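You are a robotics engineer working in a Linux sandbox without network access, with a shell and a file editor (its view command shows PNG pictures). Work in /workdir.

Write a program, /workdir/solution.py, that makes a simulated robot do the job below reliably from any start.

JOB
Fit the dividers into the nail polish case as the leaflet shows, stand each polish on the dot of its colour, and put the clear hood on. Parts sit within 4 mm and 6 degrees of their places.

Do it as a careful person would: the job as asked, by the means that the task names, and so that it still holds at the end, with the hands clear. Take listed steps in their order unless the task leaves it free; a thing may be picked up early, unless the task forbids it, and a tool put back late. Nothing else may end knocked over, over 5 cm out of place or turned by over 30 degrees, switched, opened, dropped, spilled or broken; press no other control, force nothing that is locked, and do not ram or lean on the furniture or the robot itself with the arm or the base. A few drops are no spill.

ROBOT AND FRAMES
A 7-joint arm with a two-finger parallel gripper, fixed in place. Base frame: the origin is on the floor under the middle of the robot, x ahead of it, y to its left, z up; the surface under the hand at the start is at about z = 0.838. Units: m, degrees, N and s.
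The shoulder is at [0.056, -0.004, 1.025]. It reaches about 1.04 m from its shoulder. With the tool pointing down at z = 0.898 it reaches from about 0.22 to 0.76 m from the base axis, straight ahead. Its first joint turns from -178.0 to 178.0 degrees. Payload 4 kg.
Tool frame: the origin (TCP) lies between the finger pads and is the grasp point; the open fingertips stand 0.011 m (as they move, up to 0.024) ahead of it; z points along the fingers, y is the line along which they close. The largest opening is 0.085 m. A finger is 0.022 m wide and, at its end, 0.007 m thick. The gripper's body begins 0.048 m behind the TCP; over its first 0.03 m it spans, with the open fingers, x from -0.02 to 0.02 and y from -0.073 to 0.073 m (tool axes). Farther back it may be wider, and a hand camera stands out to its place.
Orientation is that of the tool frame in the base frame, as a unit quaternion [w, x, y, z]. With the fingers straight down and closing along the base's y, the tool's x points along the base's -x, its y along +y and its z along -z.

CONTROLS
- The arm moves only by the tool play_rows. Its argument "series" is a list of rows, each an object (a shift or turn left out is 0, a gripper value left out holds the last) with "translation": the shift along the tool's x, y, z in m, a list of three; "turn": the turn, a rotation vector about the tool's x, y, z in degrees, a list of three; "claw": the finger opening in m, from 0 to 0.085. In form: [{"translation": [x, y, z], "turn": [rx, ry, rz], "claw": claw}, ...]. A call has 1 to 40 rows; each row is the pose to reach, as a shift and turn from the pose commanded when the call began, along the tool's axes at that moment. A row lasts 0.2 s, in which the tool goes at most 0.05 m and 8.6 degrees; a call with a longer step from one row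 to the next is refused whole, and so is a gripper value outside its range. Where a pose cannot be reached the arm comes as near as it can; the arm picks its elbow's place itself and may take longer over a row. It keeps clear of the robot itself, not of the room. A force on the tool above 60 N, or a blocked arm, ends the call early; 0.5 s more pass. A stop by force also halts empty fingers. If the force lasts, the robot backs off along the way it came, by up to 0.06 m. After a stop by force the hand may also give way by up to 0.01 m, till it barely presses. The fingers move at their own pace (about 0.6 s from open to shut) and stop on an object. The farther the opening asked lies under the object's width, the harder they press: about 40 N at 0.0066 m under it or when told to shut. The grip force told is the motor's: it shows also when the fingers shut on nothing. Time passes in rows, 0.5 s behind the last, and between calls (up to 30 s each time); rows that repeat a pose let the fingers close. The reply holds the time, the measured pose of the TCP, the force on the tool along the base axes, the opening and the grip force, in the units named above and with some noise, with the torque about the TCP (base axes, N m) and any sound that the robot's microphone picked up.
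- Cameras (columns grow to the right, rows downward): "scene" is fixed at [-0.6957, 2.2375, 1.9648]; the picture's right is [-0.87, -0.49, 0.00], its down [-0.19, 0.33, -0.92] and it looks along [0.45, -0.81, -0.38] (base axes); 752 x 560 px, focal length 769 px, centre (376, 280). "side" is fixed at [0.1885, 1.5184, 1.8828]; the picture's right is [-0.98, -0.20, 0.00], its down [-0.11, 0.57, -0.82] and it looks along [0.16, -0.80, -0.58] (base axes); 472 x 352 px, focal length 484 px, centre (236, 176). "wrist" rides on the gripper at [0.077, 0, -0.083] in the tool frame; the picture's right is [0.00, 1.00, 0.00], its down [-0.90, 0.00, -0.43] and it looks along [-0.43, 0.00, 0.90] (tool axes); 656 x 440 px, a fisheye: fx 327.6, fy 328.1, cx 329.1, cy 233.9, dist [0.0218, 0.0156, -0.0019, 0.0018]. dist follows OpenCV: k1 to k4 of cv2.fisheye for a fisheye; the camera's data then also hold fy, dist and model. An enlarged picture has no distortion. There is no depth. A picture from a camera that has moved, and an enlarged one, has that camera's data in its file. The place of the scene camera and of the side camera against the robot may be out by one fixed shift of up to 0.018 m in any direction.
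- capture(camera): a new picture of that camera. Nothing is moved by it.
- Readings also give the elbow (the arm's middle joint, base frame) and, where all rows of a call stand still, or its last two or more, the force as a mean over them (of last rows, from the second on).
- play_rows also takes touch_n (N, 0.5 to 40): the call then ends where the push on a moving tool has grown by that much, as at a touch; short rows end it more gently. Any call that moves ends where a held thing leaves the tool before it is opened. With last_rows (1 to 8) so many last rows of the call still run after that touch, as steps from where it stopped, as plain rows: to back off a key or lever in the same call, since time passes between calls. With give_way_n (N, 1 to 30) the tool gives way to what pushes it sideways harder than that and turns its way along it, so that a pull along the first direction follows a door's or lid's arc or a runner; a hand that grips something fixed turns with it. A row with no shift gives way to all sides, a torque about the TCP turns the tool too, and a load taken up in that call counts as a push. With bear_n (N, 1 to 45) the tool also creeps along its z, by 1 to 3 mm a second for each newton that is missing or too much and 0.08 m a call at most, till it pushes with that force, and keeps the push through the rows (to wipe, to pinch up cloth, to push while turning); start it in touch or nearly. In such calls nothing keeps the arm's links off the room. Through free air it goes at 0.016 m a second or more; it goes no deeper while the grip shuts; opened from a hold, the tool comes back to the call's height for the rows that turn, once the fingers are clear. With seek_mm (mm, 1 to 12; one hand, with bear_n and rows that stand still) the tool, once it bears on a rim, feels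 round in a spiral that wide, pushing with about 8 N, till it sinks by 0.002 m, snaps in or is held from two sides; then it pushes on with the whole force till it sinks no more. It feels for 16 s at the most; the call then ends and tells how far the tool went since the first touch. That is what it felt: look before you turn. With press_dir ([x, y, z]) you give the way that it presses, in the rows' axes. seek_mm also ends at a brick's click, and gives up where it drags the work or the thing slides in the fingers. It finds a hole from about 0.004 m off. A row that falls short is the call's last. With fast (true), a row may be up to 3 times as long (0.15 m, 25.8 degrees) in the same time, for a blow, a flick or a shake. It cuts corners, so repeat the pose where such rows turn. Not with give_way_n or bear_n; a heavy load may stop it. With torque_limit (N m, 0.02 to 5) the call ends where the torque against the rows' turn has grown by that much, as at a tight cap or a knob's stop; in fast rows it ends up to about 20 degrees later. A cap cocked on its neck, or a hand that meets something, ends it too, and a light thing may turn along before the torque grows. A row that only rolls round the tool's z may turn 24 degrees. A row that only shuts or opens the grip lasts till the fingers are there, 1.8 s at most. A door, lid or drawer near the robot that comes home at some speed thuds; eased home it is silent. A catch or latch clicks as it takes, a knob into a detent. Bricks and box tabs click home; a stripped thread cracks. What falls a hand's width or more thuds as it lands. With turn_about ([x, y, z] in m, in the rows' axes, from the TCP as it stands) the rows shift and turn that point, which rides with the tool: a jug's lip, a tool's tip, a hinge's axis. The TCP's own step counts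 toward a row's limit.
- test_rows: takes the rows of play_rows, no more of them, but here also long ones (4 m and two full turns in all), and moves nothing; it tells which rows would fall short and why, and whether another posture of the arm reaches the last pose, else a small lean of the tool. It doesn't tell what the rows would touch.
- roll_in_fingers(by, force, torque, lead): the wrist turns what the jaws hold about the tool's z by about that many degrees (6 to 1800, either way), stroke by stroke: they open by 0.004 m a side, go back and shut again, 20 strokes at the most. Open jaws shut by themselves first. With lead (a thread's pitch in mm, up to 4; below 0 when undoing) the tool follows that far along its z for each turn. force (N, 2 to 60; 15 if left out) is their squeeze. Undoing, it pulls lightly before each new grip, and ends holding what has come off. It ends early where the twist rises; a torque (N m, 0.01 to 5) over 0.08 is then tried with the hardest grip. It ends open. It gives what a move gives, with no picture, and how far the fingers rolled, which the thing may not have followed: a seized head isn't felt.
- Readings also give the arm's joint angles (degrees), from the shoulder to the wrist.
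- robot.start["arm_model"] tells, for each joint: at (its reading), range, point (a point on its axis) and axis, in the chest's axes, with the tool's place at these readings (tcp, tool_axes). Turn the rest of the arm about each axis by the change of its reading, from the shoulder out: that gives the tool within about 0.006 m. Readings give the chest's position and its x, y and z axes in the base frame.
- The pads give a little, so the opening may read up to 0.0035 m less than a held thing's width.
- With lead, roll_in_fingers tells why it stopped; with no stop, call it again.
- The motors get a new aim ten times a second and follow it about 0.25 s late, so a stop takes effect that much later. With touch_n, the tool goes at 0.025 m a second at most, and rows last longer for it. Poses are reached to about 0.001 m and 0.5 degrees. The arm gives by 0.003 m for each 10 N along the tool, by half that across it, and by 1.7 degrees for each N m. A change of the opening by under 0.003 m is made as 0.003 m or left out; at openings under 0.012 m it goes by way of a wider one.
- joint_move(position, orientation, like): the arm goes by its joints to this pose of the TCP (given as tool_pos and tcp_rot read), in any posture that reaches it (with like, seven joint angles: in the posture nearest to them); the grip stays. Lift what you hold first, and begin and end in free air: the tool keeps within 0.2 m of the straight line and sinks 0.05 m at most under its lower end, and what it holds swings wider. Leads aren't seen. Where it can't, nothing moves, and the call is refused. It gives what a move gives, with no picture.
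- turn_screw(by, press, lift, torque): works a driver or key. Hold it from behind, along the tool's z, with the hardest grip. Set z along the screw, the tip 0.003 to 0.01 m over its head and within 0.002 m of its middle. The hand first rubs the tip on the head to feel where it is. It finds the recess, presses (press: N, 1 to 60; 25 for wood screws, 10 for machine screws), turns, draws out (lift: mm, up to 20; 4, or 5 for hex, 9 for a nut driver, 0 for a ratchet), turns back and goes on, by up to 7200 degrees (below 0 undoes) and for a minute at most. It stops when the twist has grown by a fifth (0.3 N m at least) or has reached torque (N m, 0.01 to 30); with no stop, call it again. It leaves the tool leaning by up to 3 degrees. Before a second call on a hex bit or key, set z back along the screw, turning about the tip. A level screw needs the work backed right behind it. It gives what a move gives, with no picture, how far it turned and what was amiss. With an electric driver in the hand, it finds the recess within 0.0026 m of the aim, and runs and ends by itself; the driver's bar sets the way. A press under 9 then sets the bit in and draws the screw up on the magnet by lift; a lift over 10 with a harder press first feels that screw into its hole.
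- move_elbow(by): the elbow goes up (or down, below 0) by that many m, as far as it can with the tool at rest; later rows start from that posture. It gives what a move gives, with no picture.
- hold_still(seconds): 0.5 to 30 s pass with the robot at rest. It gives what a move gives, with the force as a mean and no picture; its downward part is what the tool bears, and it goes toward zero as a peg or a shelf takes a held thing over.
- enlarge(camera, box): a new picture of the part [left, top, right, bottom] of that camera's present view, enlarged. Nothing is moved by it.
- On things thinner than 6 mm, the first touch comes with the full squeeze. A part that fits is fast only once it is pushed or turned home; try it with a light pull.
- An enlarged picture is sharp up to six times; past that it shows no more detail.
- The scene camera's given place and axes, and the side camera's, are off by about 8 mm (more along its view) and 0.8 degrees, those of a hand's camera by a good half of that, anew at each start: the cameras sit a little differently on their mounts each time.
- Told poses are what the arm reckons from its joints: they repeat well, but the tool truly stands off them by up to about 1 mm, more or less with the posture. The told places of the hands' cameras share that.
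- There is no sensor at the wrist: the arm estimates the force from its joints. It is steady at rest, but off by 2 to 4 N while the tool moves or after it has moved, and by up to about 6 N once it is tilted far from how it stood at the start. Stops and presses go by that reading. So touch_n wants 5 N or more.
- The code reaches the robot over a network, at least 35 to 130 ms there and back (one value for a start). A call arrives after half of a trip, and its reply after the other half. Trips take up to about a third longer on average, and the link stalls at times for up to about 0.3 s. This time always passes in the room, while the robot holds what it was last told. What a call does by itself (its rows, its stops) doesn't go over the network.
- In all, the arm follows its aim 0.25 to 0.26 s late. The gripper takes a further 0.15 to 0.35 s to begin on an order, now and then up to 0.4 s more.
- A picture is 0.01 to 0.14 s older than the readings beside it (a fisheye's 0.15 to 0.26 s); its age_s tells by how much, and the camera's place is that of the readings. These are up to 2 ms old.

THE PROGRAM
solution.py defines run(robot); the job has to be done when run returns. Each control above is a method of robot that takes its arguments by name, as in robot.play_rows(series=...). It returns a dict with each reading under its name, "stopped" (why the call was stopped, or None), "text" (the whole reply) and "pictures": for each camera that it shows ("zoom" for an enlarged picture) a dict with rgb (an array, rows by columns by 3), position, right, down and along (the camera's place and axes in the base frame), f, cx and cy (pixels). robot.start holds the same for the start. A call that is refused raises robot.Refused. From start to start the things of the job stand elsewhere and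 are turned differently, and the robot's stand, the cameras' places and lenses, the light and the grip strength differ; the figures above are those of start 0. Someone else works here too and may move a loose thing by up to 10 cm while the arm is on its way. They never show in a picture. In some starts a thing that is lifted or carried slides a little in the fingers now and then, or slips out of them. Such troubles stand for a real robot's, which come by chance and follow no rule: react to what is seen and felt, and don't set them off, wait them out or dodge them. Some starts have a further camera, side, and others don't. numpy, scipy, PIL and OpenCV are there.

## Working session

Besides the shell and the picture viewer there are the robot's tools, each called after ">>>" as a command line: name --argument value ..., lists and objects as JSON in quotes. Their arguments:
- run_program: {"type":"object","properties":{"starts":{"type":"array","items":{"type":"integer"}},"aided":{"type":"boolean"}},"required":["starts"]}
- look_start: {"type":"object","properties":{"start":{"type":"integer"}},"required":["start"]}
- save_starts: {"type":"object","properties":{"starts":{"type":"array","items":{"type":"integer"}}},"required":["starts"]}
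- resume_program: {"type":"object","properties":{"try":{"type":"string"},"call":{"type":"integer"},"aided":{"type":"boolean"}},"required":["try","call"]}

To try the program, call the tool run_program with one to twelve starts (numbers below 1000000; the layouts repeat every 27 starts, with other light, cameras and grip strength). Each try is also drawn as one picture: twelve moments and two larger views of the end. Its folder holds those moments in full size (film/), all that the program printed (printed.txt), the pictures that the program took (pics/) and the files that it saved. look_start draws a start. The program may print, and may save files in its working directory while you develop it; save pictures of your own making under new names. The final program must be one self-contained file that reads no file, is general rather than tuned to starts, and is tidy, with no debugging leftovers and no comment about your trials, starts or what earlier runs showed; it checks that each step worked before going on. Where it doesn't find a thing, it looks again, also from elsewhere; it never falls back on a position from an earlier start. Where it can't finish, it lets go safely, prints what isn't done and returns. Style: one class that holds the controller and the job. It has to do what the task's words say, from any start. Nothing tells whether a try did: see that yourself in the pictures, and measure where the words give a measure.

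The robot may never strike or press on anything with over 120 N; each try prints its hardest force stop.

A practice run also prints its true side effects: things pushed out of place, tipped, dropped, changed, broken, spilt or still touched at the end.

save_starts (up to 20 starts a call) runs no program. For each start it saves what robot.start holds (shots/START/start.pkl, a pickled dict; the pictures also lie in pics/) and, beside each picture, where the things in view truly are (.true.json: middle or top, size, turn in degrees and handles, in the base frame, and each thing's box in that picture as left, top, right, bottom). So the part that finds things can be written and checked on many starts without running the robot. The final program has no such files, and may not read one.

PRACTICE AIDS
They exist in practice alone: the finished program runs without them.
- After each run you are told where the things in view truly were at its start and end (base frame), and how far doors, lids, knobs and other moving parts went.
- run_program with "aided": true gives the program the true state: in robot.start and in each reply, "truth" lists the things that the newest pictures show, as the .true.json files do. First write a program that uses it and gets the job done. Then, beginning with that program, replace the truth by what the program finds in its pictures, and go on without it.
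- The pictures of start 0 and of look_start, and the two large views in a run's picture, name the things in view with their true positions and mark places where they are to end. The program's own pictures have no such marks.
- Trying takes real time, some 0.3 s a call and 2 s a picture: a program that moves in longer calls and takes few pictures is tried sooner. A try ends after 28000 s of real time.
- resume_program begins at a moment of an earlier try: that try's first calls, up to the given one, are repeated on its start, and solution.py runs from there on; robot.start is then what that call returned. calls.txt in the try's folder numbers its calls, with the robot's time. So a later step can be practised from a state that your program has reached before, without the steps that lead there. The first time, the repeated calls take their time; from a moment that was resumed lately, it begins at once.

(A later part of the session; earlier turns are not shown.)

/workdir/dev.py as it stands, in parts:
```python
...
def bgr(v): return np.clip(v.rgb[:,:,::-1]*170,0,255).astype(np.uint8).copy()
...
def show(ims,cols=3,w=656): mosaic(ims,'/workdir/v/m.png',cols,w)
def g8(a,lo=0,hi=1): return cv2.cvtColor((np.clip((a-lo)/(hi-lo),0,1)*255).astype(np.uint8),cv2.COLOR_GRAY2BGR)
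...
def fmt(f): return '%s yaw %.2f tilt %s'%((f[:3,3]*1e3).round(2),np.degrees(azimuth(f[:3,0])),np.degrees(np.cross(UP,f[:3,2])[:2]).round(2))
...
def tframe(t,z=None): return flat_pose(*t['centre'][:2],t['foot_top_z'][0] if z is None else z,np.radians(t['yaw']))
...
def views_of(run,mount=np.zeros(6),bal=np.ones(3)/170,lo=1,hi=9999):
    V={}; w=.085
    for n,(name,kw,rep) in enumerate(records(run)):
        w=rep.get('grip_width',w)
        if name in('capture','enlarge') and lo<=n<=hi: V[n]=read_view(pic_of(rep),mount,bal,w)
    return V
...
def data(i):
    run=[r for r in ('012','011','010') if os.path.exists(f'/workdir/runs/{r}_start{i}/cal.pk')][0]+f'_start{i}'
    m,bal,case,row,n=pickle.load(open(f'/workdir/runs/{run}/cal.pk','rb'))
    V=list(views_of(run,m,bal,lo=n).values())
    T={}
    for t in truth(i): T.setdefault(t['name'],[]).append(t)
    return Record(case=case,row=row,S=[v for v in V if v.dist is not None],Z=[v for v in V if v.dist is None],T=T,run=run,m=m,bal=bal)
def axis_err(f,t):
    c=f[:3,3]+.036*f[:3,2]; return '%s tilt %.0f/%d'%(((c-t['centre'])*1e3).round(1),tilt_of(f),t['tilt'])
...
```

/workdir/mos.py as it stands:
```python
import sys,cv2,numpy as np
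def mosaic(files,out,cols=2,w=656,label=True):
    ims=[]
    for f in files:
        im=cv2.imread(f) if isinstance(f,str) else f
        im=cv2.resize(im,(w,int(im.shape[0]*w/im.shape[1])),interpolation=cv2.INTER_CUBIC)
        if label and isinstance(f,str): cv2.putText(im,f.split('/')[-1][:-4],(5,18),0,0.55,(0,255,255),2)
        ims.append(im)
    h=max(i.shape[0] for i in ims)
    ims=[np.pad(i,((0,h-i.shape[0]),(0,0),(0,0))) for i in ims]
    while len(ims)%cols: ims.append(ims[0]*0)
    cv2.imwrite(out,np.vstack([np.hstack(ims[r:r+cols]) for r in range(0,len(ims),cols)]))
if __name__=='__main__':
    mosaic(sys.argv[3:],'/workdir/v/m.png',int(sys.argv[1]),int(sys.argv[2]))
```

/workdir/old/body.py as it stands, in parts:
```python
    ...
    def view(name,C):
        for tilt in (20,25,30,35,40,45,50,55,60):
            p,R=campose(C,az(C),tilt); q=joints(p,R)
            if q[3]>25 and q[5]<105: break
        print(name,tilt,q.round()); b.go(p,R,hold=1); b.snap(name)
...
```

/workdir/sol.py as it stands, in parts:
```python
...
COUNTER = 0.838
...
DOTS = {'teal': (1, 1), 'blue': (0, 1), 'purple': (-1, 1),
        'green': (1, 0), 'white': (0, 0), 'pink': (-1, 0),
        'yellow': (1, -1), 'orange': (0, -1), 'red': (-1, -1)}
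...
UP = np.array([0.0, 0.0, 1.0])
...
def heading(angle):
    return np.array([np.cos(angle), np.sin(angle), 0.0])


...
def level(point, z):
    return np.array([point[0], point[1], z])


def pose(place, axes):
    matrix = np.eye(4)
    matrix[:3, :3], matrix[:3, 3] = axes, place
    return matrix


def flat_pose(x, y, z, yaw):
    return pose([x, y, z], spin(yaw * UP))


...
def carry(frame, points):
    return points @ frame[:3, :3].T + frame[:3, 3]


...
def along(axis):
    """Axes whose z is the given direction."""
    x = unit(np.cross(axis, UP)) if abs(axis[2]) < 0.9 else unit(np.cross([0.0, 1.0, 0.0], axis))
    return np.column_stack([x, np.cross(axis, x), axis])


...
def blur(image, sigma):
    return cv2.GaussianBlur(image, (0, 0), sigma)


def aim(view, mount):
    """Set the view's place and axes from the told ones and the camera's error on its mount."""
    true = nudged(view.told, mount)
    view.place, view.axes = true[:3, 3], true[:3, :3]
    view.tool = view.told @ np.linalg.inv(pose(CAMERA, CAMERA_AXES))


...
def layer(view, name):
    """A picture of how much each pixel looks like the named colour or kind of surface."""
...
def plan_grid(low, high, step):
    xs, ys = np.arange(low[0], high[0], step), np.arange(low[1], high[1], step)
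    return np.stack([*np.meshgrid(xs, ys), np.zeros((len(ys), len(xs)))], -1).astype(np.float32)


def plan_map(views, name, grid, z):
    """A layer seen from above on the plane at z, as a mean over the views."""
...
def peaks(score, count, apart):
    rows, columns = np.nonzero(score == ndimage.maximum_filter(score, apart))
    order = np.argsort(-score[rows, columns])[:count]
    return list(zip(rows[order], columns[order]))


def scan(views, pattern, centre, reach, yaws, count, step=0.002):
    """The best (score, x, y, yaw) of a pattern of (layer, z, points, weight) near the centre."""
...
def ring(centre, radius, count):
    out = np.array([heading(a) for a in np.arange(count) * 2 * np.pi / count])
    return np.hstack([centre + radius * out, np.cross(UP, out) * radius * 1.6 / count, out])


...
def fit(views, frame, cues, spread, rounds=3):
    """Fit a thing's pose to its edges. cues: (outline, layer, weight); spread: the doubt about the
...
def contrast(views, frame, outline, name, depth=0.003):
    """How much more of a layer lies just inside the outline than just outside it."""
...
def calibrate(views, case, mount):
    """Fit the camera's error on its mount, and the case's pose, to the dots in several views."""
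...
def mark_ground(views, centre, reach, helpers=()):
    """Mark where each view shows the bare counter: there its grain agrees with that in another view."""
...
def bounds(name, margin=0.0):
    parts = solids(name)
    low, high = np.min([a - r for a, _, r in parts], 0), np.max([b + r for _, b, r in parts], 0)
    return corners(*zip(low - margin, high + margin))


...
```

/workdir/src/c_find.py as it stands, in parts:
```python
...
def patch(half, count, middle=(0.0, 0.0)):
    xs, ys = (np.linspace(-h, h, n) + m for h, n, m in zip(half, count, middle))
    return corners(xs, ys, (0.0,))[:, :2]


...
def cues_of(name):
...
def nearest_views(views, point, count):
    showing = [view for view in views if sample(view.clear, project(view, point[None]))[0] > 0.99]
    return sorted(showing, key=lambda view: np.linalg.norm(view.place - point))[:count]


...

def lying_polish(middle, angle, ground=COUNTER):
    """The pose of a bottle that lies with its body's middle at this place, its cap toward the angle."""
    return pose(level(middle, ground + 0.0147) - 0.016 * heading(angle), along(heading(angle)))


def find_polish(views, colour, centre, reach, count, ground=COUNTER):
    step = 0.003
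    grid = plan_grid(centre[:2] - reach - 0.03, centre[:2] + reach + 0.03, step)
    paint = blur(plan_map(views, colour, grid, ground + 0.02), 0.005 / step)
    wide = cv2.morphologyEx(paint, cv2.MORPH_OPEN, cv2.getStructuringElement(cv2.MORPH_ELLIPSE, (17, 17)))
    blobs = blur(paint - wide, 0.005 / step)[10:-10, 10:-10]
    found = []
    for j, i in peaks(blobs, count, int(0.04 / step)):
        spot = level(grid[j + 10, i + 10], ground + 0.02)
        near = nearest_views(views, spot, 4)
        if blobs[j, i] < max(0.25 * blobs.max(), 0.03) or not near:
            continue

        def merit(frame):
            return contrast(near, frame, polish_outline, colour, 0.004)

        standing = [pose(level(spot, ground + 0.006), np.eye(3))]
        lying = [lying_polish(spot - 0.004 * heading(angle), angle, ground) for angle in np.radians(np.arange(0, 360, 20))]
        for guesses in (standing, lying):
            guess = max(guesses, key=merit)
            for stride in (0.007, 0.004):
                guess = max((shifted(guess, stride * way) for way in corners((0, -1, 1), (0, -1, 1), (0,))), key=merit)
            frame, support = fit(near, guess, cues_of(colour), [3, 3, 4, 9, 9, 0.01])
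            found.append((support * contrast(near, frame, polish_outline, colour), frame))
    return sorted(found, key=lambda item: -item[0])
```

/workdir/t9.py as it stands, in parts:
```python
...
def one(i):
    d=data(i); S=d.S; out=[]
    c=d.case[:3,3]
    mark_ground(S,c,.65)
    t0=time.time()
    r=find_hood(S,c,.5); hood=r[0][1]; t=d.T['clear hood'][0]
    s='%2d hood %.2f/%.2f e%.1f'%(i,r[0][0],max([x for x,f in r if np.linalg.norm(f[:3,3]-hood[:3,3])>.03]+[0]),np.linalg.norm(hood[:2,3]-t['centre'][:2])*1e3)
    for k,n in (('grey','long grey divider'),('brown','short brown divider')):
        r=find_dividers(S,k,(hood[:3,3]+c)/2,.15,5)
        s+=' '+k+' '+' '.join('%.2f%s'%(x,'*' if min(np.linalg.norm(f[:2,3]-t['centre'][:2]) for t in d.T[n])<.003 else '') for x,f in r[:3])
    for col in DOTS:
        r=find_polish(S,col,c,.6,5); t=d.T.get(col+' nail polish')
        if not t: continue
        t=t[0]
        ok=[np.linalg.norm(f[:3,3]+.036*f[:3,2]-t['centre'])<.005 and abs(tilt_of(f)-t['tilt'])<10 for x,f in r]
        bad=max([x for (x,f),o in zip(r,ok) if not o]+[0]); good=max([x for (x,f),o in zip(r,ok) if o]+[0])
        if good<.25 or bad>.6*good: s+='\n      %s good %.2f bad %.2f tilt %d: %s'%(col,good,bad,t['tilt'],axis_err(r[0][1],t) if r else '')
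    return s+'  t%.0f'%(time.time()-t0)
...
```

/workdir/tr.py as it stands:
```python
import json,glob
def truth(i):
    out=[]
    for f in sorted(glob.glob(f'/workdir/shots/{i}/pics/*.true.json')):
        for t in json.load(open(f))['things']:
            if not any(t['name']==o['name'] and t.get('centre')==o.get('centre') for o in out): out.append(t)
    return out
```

View /workdir/v/m.png

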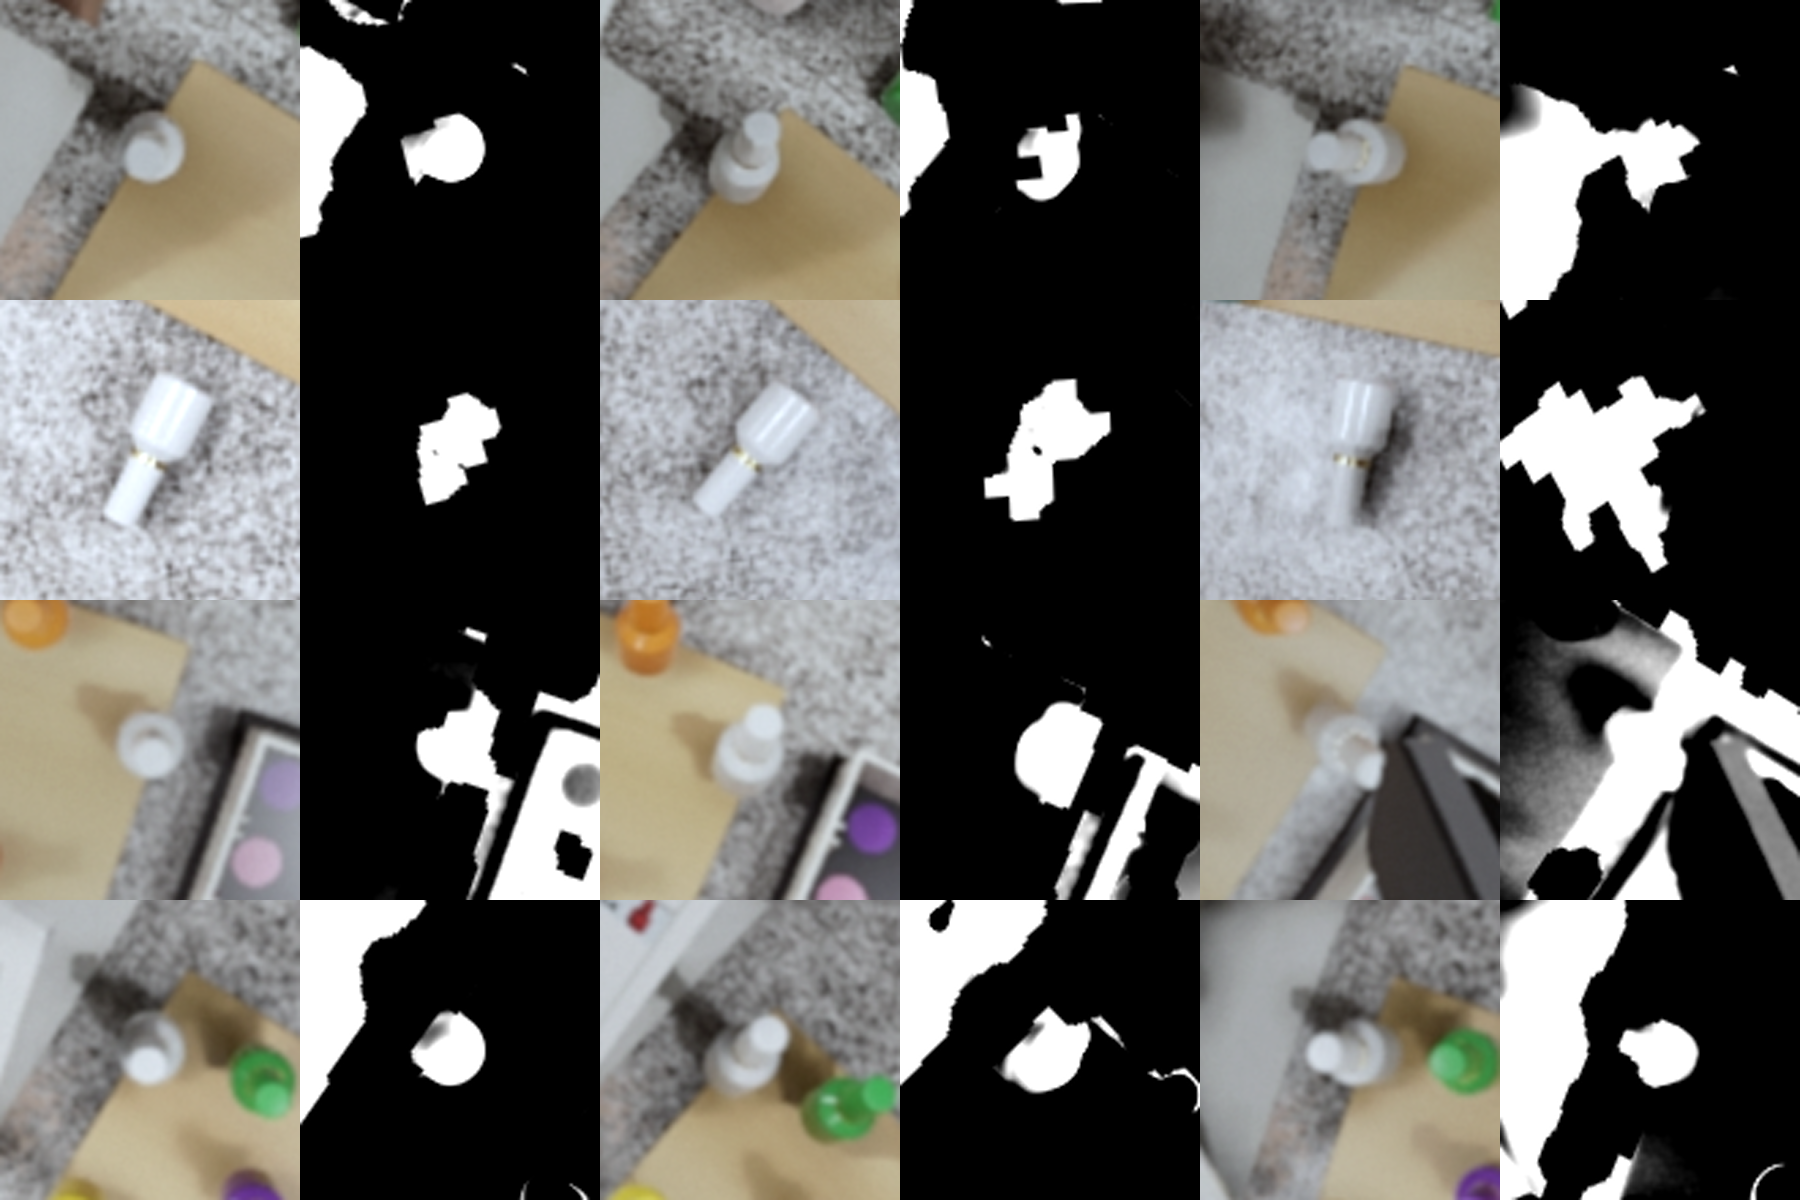

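```bash
cd /workdir && python3 - <<'E'
s=open('src/c_find.py').read()
s=s[:s.index("def lying_polish")]+'''def lying_polish(middle, angle, ground=COUNTER):
    """The pose of a bottle that lies with its body's middle at this place, its cap toward the angle."""
    return pose(level(middle, ground + 0.0147) - 0.016 * heading(angle), along(heading(angle)))


def circle(radius, count=8):
    return ring(np.zeros(3), radius, count)[:, :2]


def polish_at(views, colour, spot, ground):
    """The best (score, pose) of a bottle that stands, leans or lies near the spot."""
    standing = [(colour, ground + 0.016, patch((0.008, 0.008), (3, 3)), 1.0), (colour, ground + 0.016, circle(0.026), -1.0),
                (colour, ground + 0.06, circle(0.003, 4), 0.7), (colour, ground + 0.06, circle(0.02), -0.7)]
    lying = [(colour, ground + 0.015, points, weight) for points, weight in (
        (patch((0.011, 0.01), (3, 3)), 1.0), (patch((0.013, 0.003), (4, 2), (0.038, 0)), 0.8),
        (patch((0.012, 0.022), (3, 2)), -0.7), (patch((0.012, 0.015), (3, 2), (0.04, 0)), -0.7),
        (patch((0.044, 0.005), (2, 3), (0.02, 0)), -0.4))]

    def judged(guess, spread):
        frame, support = fit(views, guess, cues_of(colour), spread)
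        return support * contrast(views, frame, polish_outline, colour), frame

    _, x, y, _ = scan(views, standing, spot, 0.03, [0.0], 1)[0]
    found = [judged(flat_pose(x, y, ground, 0.0), [3, 3, 4, 0.01, 0.01, 0.01])]
    _, x, y, yaw = scan(views, lying, spot, 0.03, np.radians(np.arange(0, 360, 10)), 1)[0]
    found.append(judged(lying_polish([x, y], yaw, ground), [3, 4, 3, 0.5, 7, 0.01]))
    leaning = [judged(frame, [3, 3, 3, 10, 10, 0.01]) for _, frame in found]
    return max(found + [(0.8 * score, frame) for score, frame in leaning], key=lambda item: item[0])


def find_polish(views, colour, centre, reach, others, ground=COUNTER + 0.004):
    step = 0.003
    grid = plan_grid(centre[:2] - reach - 0.03, centre[:2] + reach + 0.03, step)
    paint = blur(plan_map(views, colour, grid, ground + 0.016), 0.005 / step)
    wide = cv2.morphologyEx(paint, cv2.MORPH_OPEN, cv2.getStructuringElement(cv2.MORPH_ELLIPSE, (17, 17)))
    blobs = paint - wide
    for name, frame in others.items():
        half = bounds(name).max(0)[:2] + 0.01 * (name not in DOTS)
        blobs *= np.any(abs(carry(np.linalg.inv(frame), grid + frame[2, 3] * UP)[..., :2]) > half, -1) | (name in DOTS)
    blobs = blur(blobs, 0.005 / step)[10:-10, 10:-10]
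    spots = [level(grid[j + 10, i + 10], ground + 0.016) for j, i in peaks(blobs, 12 if colour == 'white' else 4, int(0.04 / step))
             if blobs[j, i] > max(0.25 * blobs.max(), 0.03)]
    found = [polish_at(near, colour, spot, ground) for spot in spots if (near := nearest_views(views, spot, 6))]
    return sorted(found, key=lambda item: -item[0])
'''
open('src/c_find.py','w').write(s)
s=open('t9.py').read()
a=s.index("    for k,n in"); b=s.index("    for col in DOTS")
s=s[:a]+"""    things={'case':d.case,'hood':hood}
    for k,n in (('grey','long grey divider'),('brown','short brown divider')):
        for j,t in enumerate(d.T[n]): things[k+' %d'%j]=tframe(t)
    s='%2d'%i
"""+s[b:]
s=s.replace("find_polish(S,col,c,.6,5)","find_polish(S,col,c,.6,things)").replace("if good<.25 or bad>.6*good","if good<.25 or bad>.5*good")
open('t9.py','w').write(s)
E
OMP_NUM_THREADS=1 OPENBLAS_NUM_THREADS=1 python3 t9.py
```

```text
 0  t10
 1  t10
 2  t10
 4  t9
 5
      blue good 0.53 bad 0.32 tilt 91: [ 0.9  2.7 -2. ] tilt 90/91
      purple good 0.00 bad 0.28 tilt 0: [ 1.4  2.4 -5.3] tilt 0/0  t10
 7  t10
 8
      green good 0.50 bad 0.34 tilt 91: [ 1.1 -0.6  0.6] tilt 90/91
      white good 0.46 bad 0.26 tilt 0: [ 0.7 -0.3  2. ] tilt 0/0
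      red good 0.49 bad 0.32 tilt 91: [2.3 0.6 0.2] tilt 90/91  t10
 9
      teal good 0.38 bad 0.20 tilt 0: [ 0.1  0.4 -0.5] tilt 0/0
      white good 0.32 bad 0.16 tilt 0: [0.5 0.2 1.5] tilt 0/0  t9
11  t11
12  t10
13
      white good 0.36 bad 0.30 tilt 0: [-0.5  1.1  2. ] tilt 0/0  t9
14  t10
16  t10
17
      teal good 0.36 bad 0.19 tilt 0: [-0.1 -0.4 -0.6] tilt 0/0  t9
18
      teal good 0.56 bad 0.39 tilt 91: [-3.  -0.2  1. ] tilt 90/91  t9
19
      white good 0.00 bad 0.14 tilt 91: [-158.   -98.4    3.9] tilt 90/91  t10
20  t9
21  t10
24  t10
26  t8
```

```bash
cd /workdir && cat > t10.py <<'E'
from dev import *
ims=[]
for i in (13,19,5):
    d=data(i); S=d.S; c=d.case[:3,3]; mark_ground(S,c,.65)
    things={'case':d.case,'hood':tframe(d.T['clear hood'][0])}
    for k,n in (('grey','long grey divider'),('brown','short brown divider')):
        for j,t in enumerate(d.T[n]): things[k+' %d'%j]=tframe(t)
    r=find_polish(S,'white',c,.6,things)
    print(i,[(round(s,2),axis_err(f,d.T['white nail polish'][0])) for s,f in r[:5]])
    grid=plan_grid(c[:2]-.6,c[:2]+.6,.002)
    im=g8(plan_map(S,'white',grid,COUNTER+.02))
    for s,f in r:
        p=((f[:2,3]-grid[0,0,:2])/.002).astype(int); cv2.circle(im,tuple(p),12,(0,0,255),1); cv2.putText(im,'%.2f'%s,tuple(p+10),0,.45,(0,255,255),1)
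    ims.append(im)
    if i==5:
        for v in S:
            f,s=fit([v],d.case,[(dots_outline,'light',1.)],[3,3,.01,.01,.01,1]); print(fmt(np.linalg.inv(d.case)@f),round(s,2))
show(ims,3,600)
E
python3 t10.py
```

```text
13 [(0.36, '[-0.5  1.1  2. ] tilt 0/0'), (0.3, '[ 299.7 -825.4  -24.7] tilt 90/0'), (0.13, '[-328.8 -532.4  -24. ] tilt 90/0'), (0.11, '[-348.5 -378.6  -25.8] tilt 90/0'), (0.1, '[ 213.3 -873.1  -23.4] tilt 90/0')]
19 [(0.14, '[-158.   -98.4    3.9] tilt 90/91'), (0.11, '[-153.7 -176.8    4.8] tilt 90/91'), (0.11, '[-4.9 -1.8  1.4] tilt 90/91'), (0.1, '[ 823.9 -284.1    6.4] tilt 90/91'), (0.1, '[ -82.6 -177.4    4.2] tilt 90/91')]
5 [(0.36, '[2.  1.  2.4] tilt 0/0'), (0.13, '[-358.    -0.8  -25.2] tilt 90/0'), (0.13, '[-306.5   28.7  -37.7] tilt 103/0'), (0.12, '[-358.5 -113.8  -24.9] tilt 90/0'), (0.1, '[-281.5 -368.    -3.3] tilt 11/0')]
[-0.38  1.95  0.  ] yaw 0.16 tilt [0. 0.] 0.81
[ 2.36  0.49 -0.  ] yaw 0.28 tilt [ 0. -0.] 0.8
[ 2.24  1.35 -0.  ] yaw -0.11 tilt [-0. -0.] 0.87
[0.42 1.35 0.  ] yaw 0.19 tilt [-0.  0.] 0.88
[-1.16  1.32 -0.  ] yaw -0.07 tilt [0. 0.] 0.82
[-0.78  0.9  -0.  ] yaw -0.14 tilt [ 0. -0.] 0.35
[0. 0. 0.] yaw 0.00 tilt [0. 0.] 0.0
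[0. 0. 0.] yaw 0.00 tilt [0. 0.] 0.0
[-1.78  0.7  -0.  ] yaw -0.27 tilt [ 0. -0.] 0.94
[-0.57  1.84  0.  ] yaw -0.20 tilt [ 0. -0.] 0.96
[0.45 1.61 0.  ] yaw 0.19 tilt [ 0. -0.] 0.81
```

View /workdir/v/m.png

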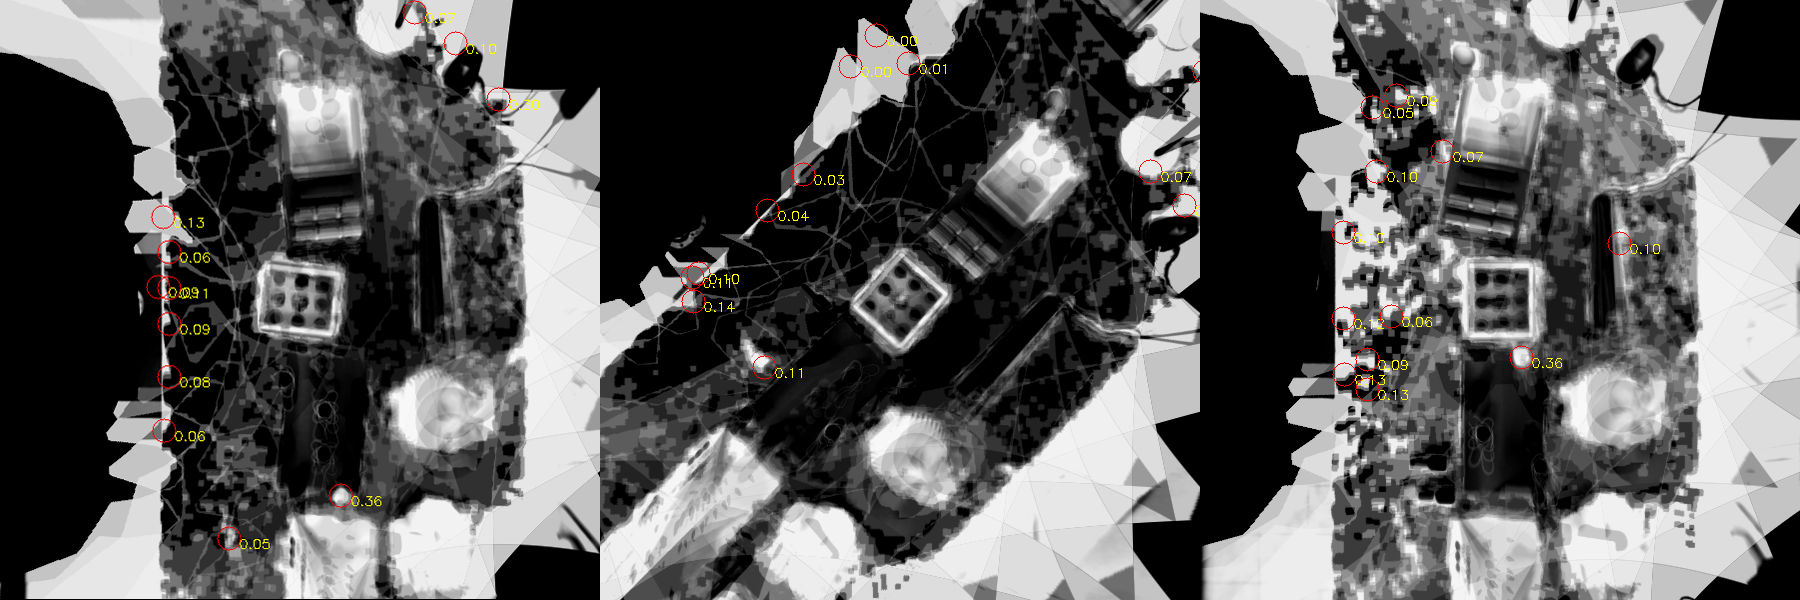

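```bash
cd /workdir && cat > t10.py <<'E'
from dev import *
def spread(S,case):
    E=[]
    for v in S:
        f,s=fit([v],case,[(dots_outline,'light',1.)],[3,3,.01,.01,.01,1])
        if s>.7: E.append((np.linalg.inv(case)@f)[:2,3]*1e3)
    return np.sqrt(np.mean(np.sum(np.square(E),1))).round(2)
for i in (5,0,1,2,8,14,16,18,20):
    d=data(i); n=pickle.load(open(f'runs/{d.run}/cal.pk','rb'))[4]
    V=[v for v in views_of(d.run,bal=d.bal,hi=n).values()]
    C=[v for v in V if v.dist is None]; F=[v for v in V if v.dist is not None][-1:]
    a=spread(d.S,d.case)
    ex=[d.S[0],d.S[8]]
    m,case=calibrate(C+F+ex,d.case,d.m)
    for v in d.S+C: aim(v,m)
    print(i,a,'->',spread(d.S,case),'zooms',spread(C,case),(d.m[:3]*1e3).round(1),np.degrees(d.m[3:]).round(2),(m[:3]*1e3).round(1),np.degrees(m[3:]).round(2),((case-d.case)[:2,3]*1e3).round(2), d.S[0].fx,d.S[0].cx,d.S[0].cy,d.S[0].dist)
E
python3 t10.py
```

```text
5 1.99 -> 0.95 zooms 0.38 [ 3.1  1.1 -0.1] [ 0.51 -0.41 -0.36] [ 2.9 -0.8 -0.7] [ 0.09 -0.35 -0.37] [0.04 0.  ] 327.6 328.8 233.5 [ 0.0218  0.0156 -0.0019  0.0018]
0 0.88 -> 0.65 zooms 0.33 [-1.7  1.5  2.2] [-0.14 -0.56 -0.11] [-2.   1.1  2.1] [-0.24 -0.51 -0.1 ] [ 0.01 -0.  ] 327.6 328.8 233.5 [ 0.0218  0.0156 -0.0019  0.0018]
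1 0.67 -> 0.63 zooms 0.16 [-1.3 -3.3 -0.4] [-0.4  0.1 -0.5] [-1.4 -3.3 -0.3] [-0.39  0.12 -0.5 ] [0. 0.] 327.6 328.8 233.5 [ 0.0218  0.0156 -0.0019  0.0018]
2 0.78 -> 0.55 zooms 0.14 [11.2 -1.6 -0.4] [ 0.04 -0.48  0.18] [10.8 -1.7 -0.5] [ 0.02 -0.4   0.2 ] [ 0. -0.] 327.6 328.8 233.5 [ 0.0218  0.0156 -0.0019  0.0018]
8 0.82 -> 0.59 zooms 0.19 [ 3.8  4.4 -0.6] [ 0.28  0.3  -0.02] [ 3.6  3.8 -0.7] [ 0.15  0.35 -0.02] [ 0.02 -0.  ] 327.6 328.8 233.5 [ 0.0218  0.0156 -0.0019  0.0018]
14 0.83 -> 0.81 zooms 0.27 [-1.1 -1.5 13.5] [ 0.26 -0.56 -0.09] [-1.1 -1.4 13.6] [ 0.29 -0.55 -0.09] [ 0. -0.] 327.6 328.8 233.5 [ 0.0218  0.0156 -0.0019  0.0018]
16 0.94 -> 0.47 zooms 0.17 [ 3.8  1.7 -3.3] [ 0.33 -0.27 -0.03] [ 4.   0.9 -3.6] [ 0.15 -0.29 -0.06] [0.01 0.02] 327.6 328.8 233.5 [ 0.0218  0.0156 -0.0019  0.0018]
18 0.98 -> 0.72 zooms 0.69 [-0.6 -0.7 -2.1] [-1.05  0.37 -0.08] [-0.7 -0.3 -1.9] [-0.96  0.37 -0.08] [-0.01  0.  ] 327.6 328.8 233.5 [ 0.0218  0.0156 -0.0019  0.0018]
20 1.36 -> 1.09 zooms 0.45 [ 0.8 -3.3  2.7] [-0.3   0.19  0.03] [ 1.4 -2.7  2.9] [-0.17  0.07 -0.  ] [-0.01 -0.01] 327.6 328.8 233.5 [ 0.0218  0.0156 -0.0019  0.0018]
```

```bash
cd /workdir && cat > t10.py <<'E'
from dev import *
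def speckle(view):
    mm = view.fx*1e-3*max(-view.axes[2,2],0.5)/(view.place[2]-COUNTER)
    g=blur(layer(view,'edges')[...,0],0.5*mm)
    dx,dy=(cv2.Sobel(g,-1,*k)*mm/8 for k in((1,0),(0,1)))
    n=np.hypot(dx,dy)+0.02; dx,dy=dx/n,dy/n
    xx,xy,yy=(blur(p,1.5*mm) for p in(dx*dx,dx*dy,dy*dy))
    return np.sqrt(np.maximum(xx+yy-np.hypot(xx-yy,2*xy),0)/2),mm
ims=[]
for i in (19,5,4):
    d=data(i); n=pickle.load(open(f'runs/{d.run}/cal.pk','rb'))[4]
    C=[v for v in views_of(d.run,d.m,d.bal,hi=n).values() if v.dist is None]
    w=np.array(d.T['white nail polish'][0]['centre'])
    for v in nearest_views(d.Z,w,2)+[C[2]]:
        s,mm=speckle(v); print(i,round(mm,2),np.percentile(s,[10,50,90]).round(2))
        ims+=[bgr(v),g8(s,0,.4)]
show(ims,6,330)
E
python3 t10.py
```

```text
19 1.3 [0.07 0.27 0.44]
19 1.25 [0.06 0.28 0.43]
19 2.59 [0.08 0.23 0.46]
5 1.55 [0.05 0.21 0.42]
5 1.35 [0.06 0.24 0.4 ]
5 2.42 [0.06 0.25 0.44]
4 1.48 [0.06 0.17 0.46]
4 1.26 [0.05 0.27 0.43]
4 2.52 [0.06 0.26 0.46]
```

View /workdir/v/m.png

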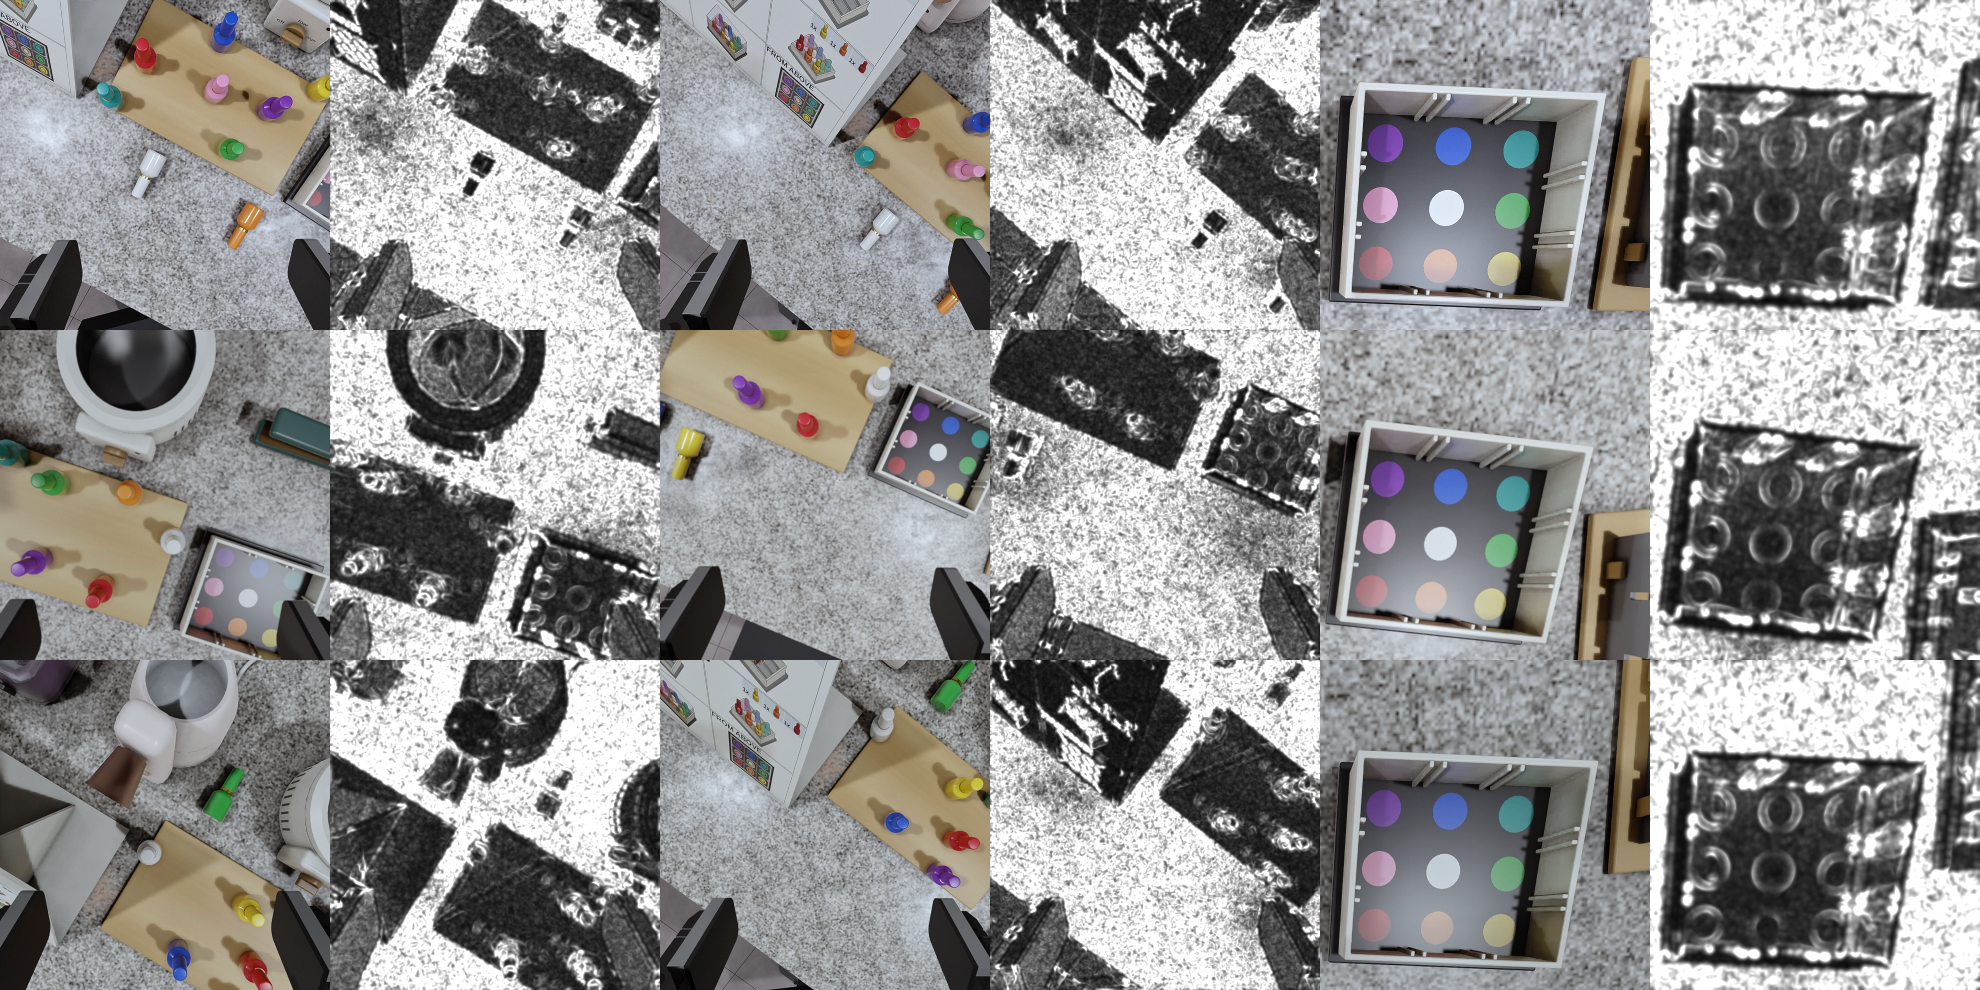

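```bash
cd /workdir && cat > t10.py <<'E'
from dev import *
def speckle(view,eps=0.012):
    mm = max(view.fx*1e-3*max(-view.axes[2,2],0.5)/(view.place[2]-COUNTER),1.3)
    g=blur(np.log(view.rgb.mean(2)+.1),0.6*mm)
    dx,dy=(cv2.Sobel(g,-1,*k)*mm/8 for k in((1,0),(0,1)))
    n=np.hypot(dx,dy)+eps; dx,dy=dx/n,dy/n
    xx,xy,yy=(blur(p,1.7*mm) for p in(dx*dx,dx*dy,dy*dy))
    return np.sqrt(np.maximum(xx+yy-np.hypot(xx-yy,2*xy),0)/2),mm
ims=[]
for i in (19,5,4):
    d=data(i)
    for v in (d.S[5],d.S[8]):
        s,mm=speckle(v); print(i,round(mm,2),np.percentile(s,[10,50,90]).round(2))
        ims+=[bgr(v),g8(s,0,.5)]
show(ims,4,490)
E
python3 t10.py
```

```text
19 1.3 [0.12 0.35 0.5 ]
19 1.3 [0.13 0.35 0.49]
5 1.3 [0.1  0.3  0.44]
5 1.3 [0.11 0.29 0.43]
4 1.3 [0.11 0.34 0.49]
4 1.3 [0.12 0.34 0.48]
```

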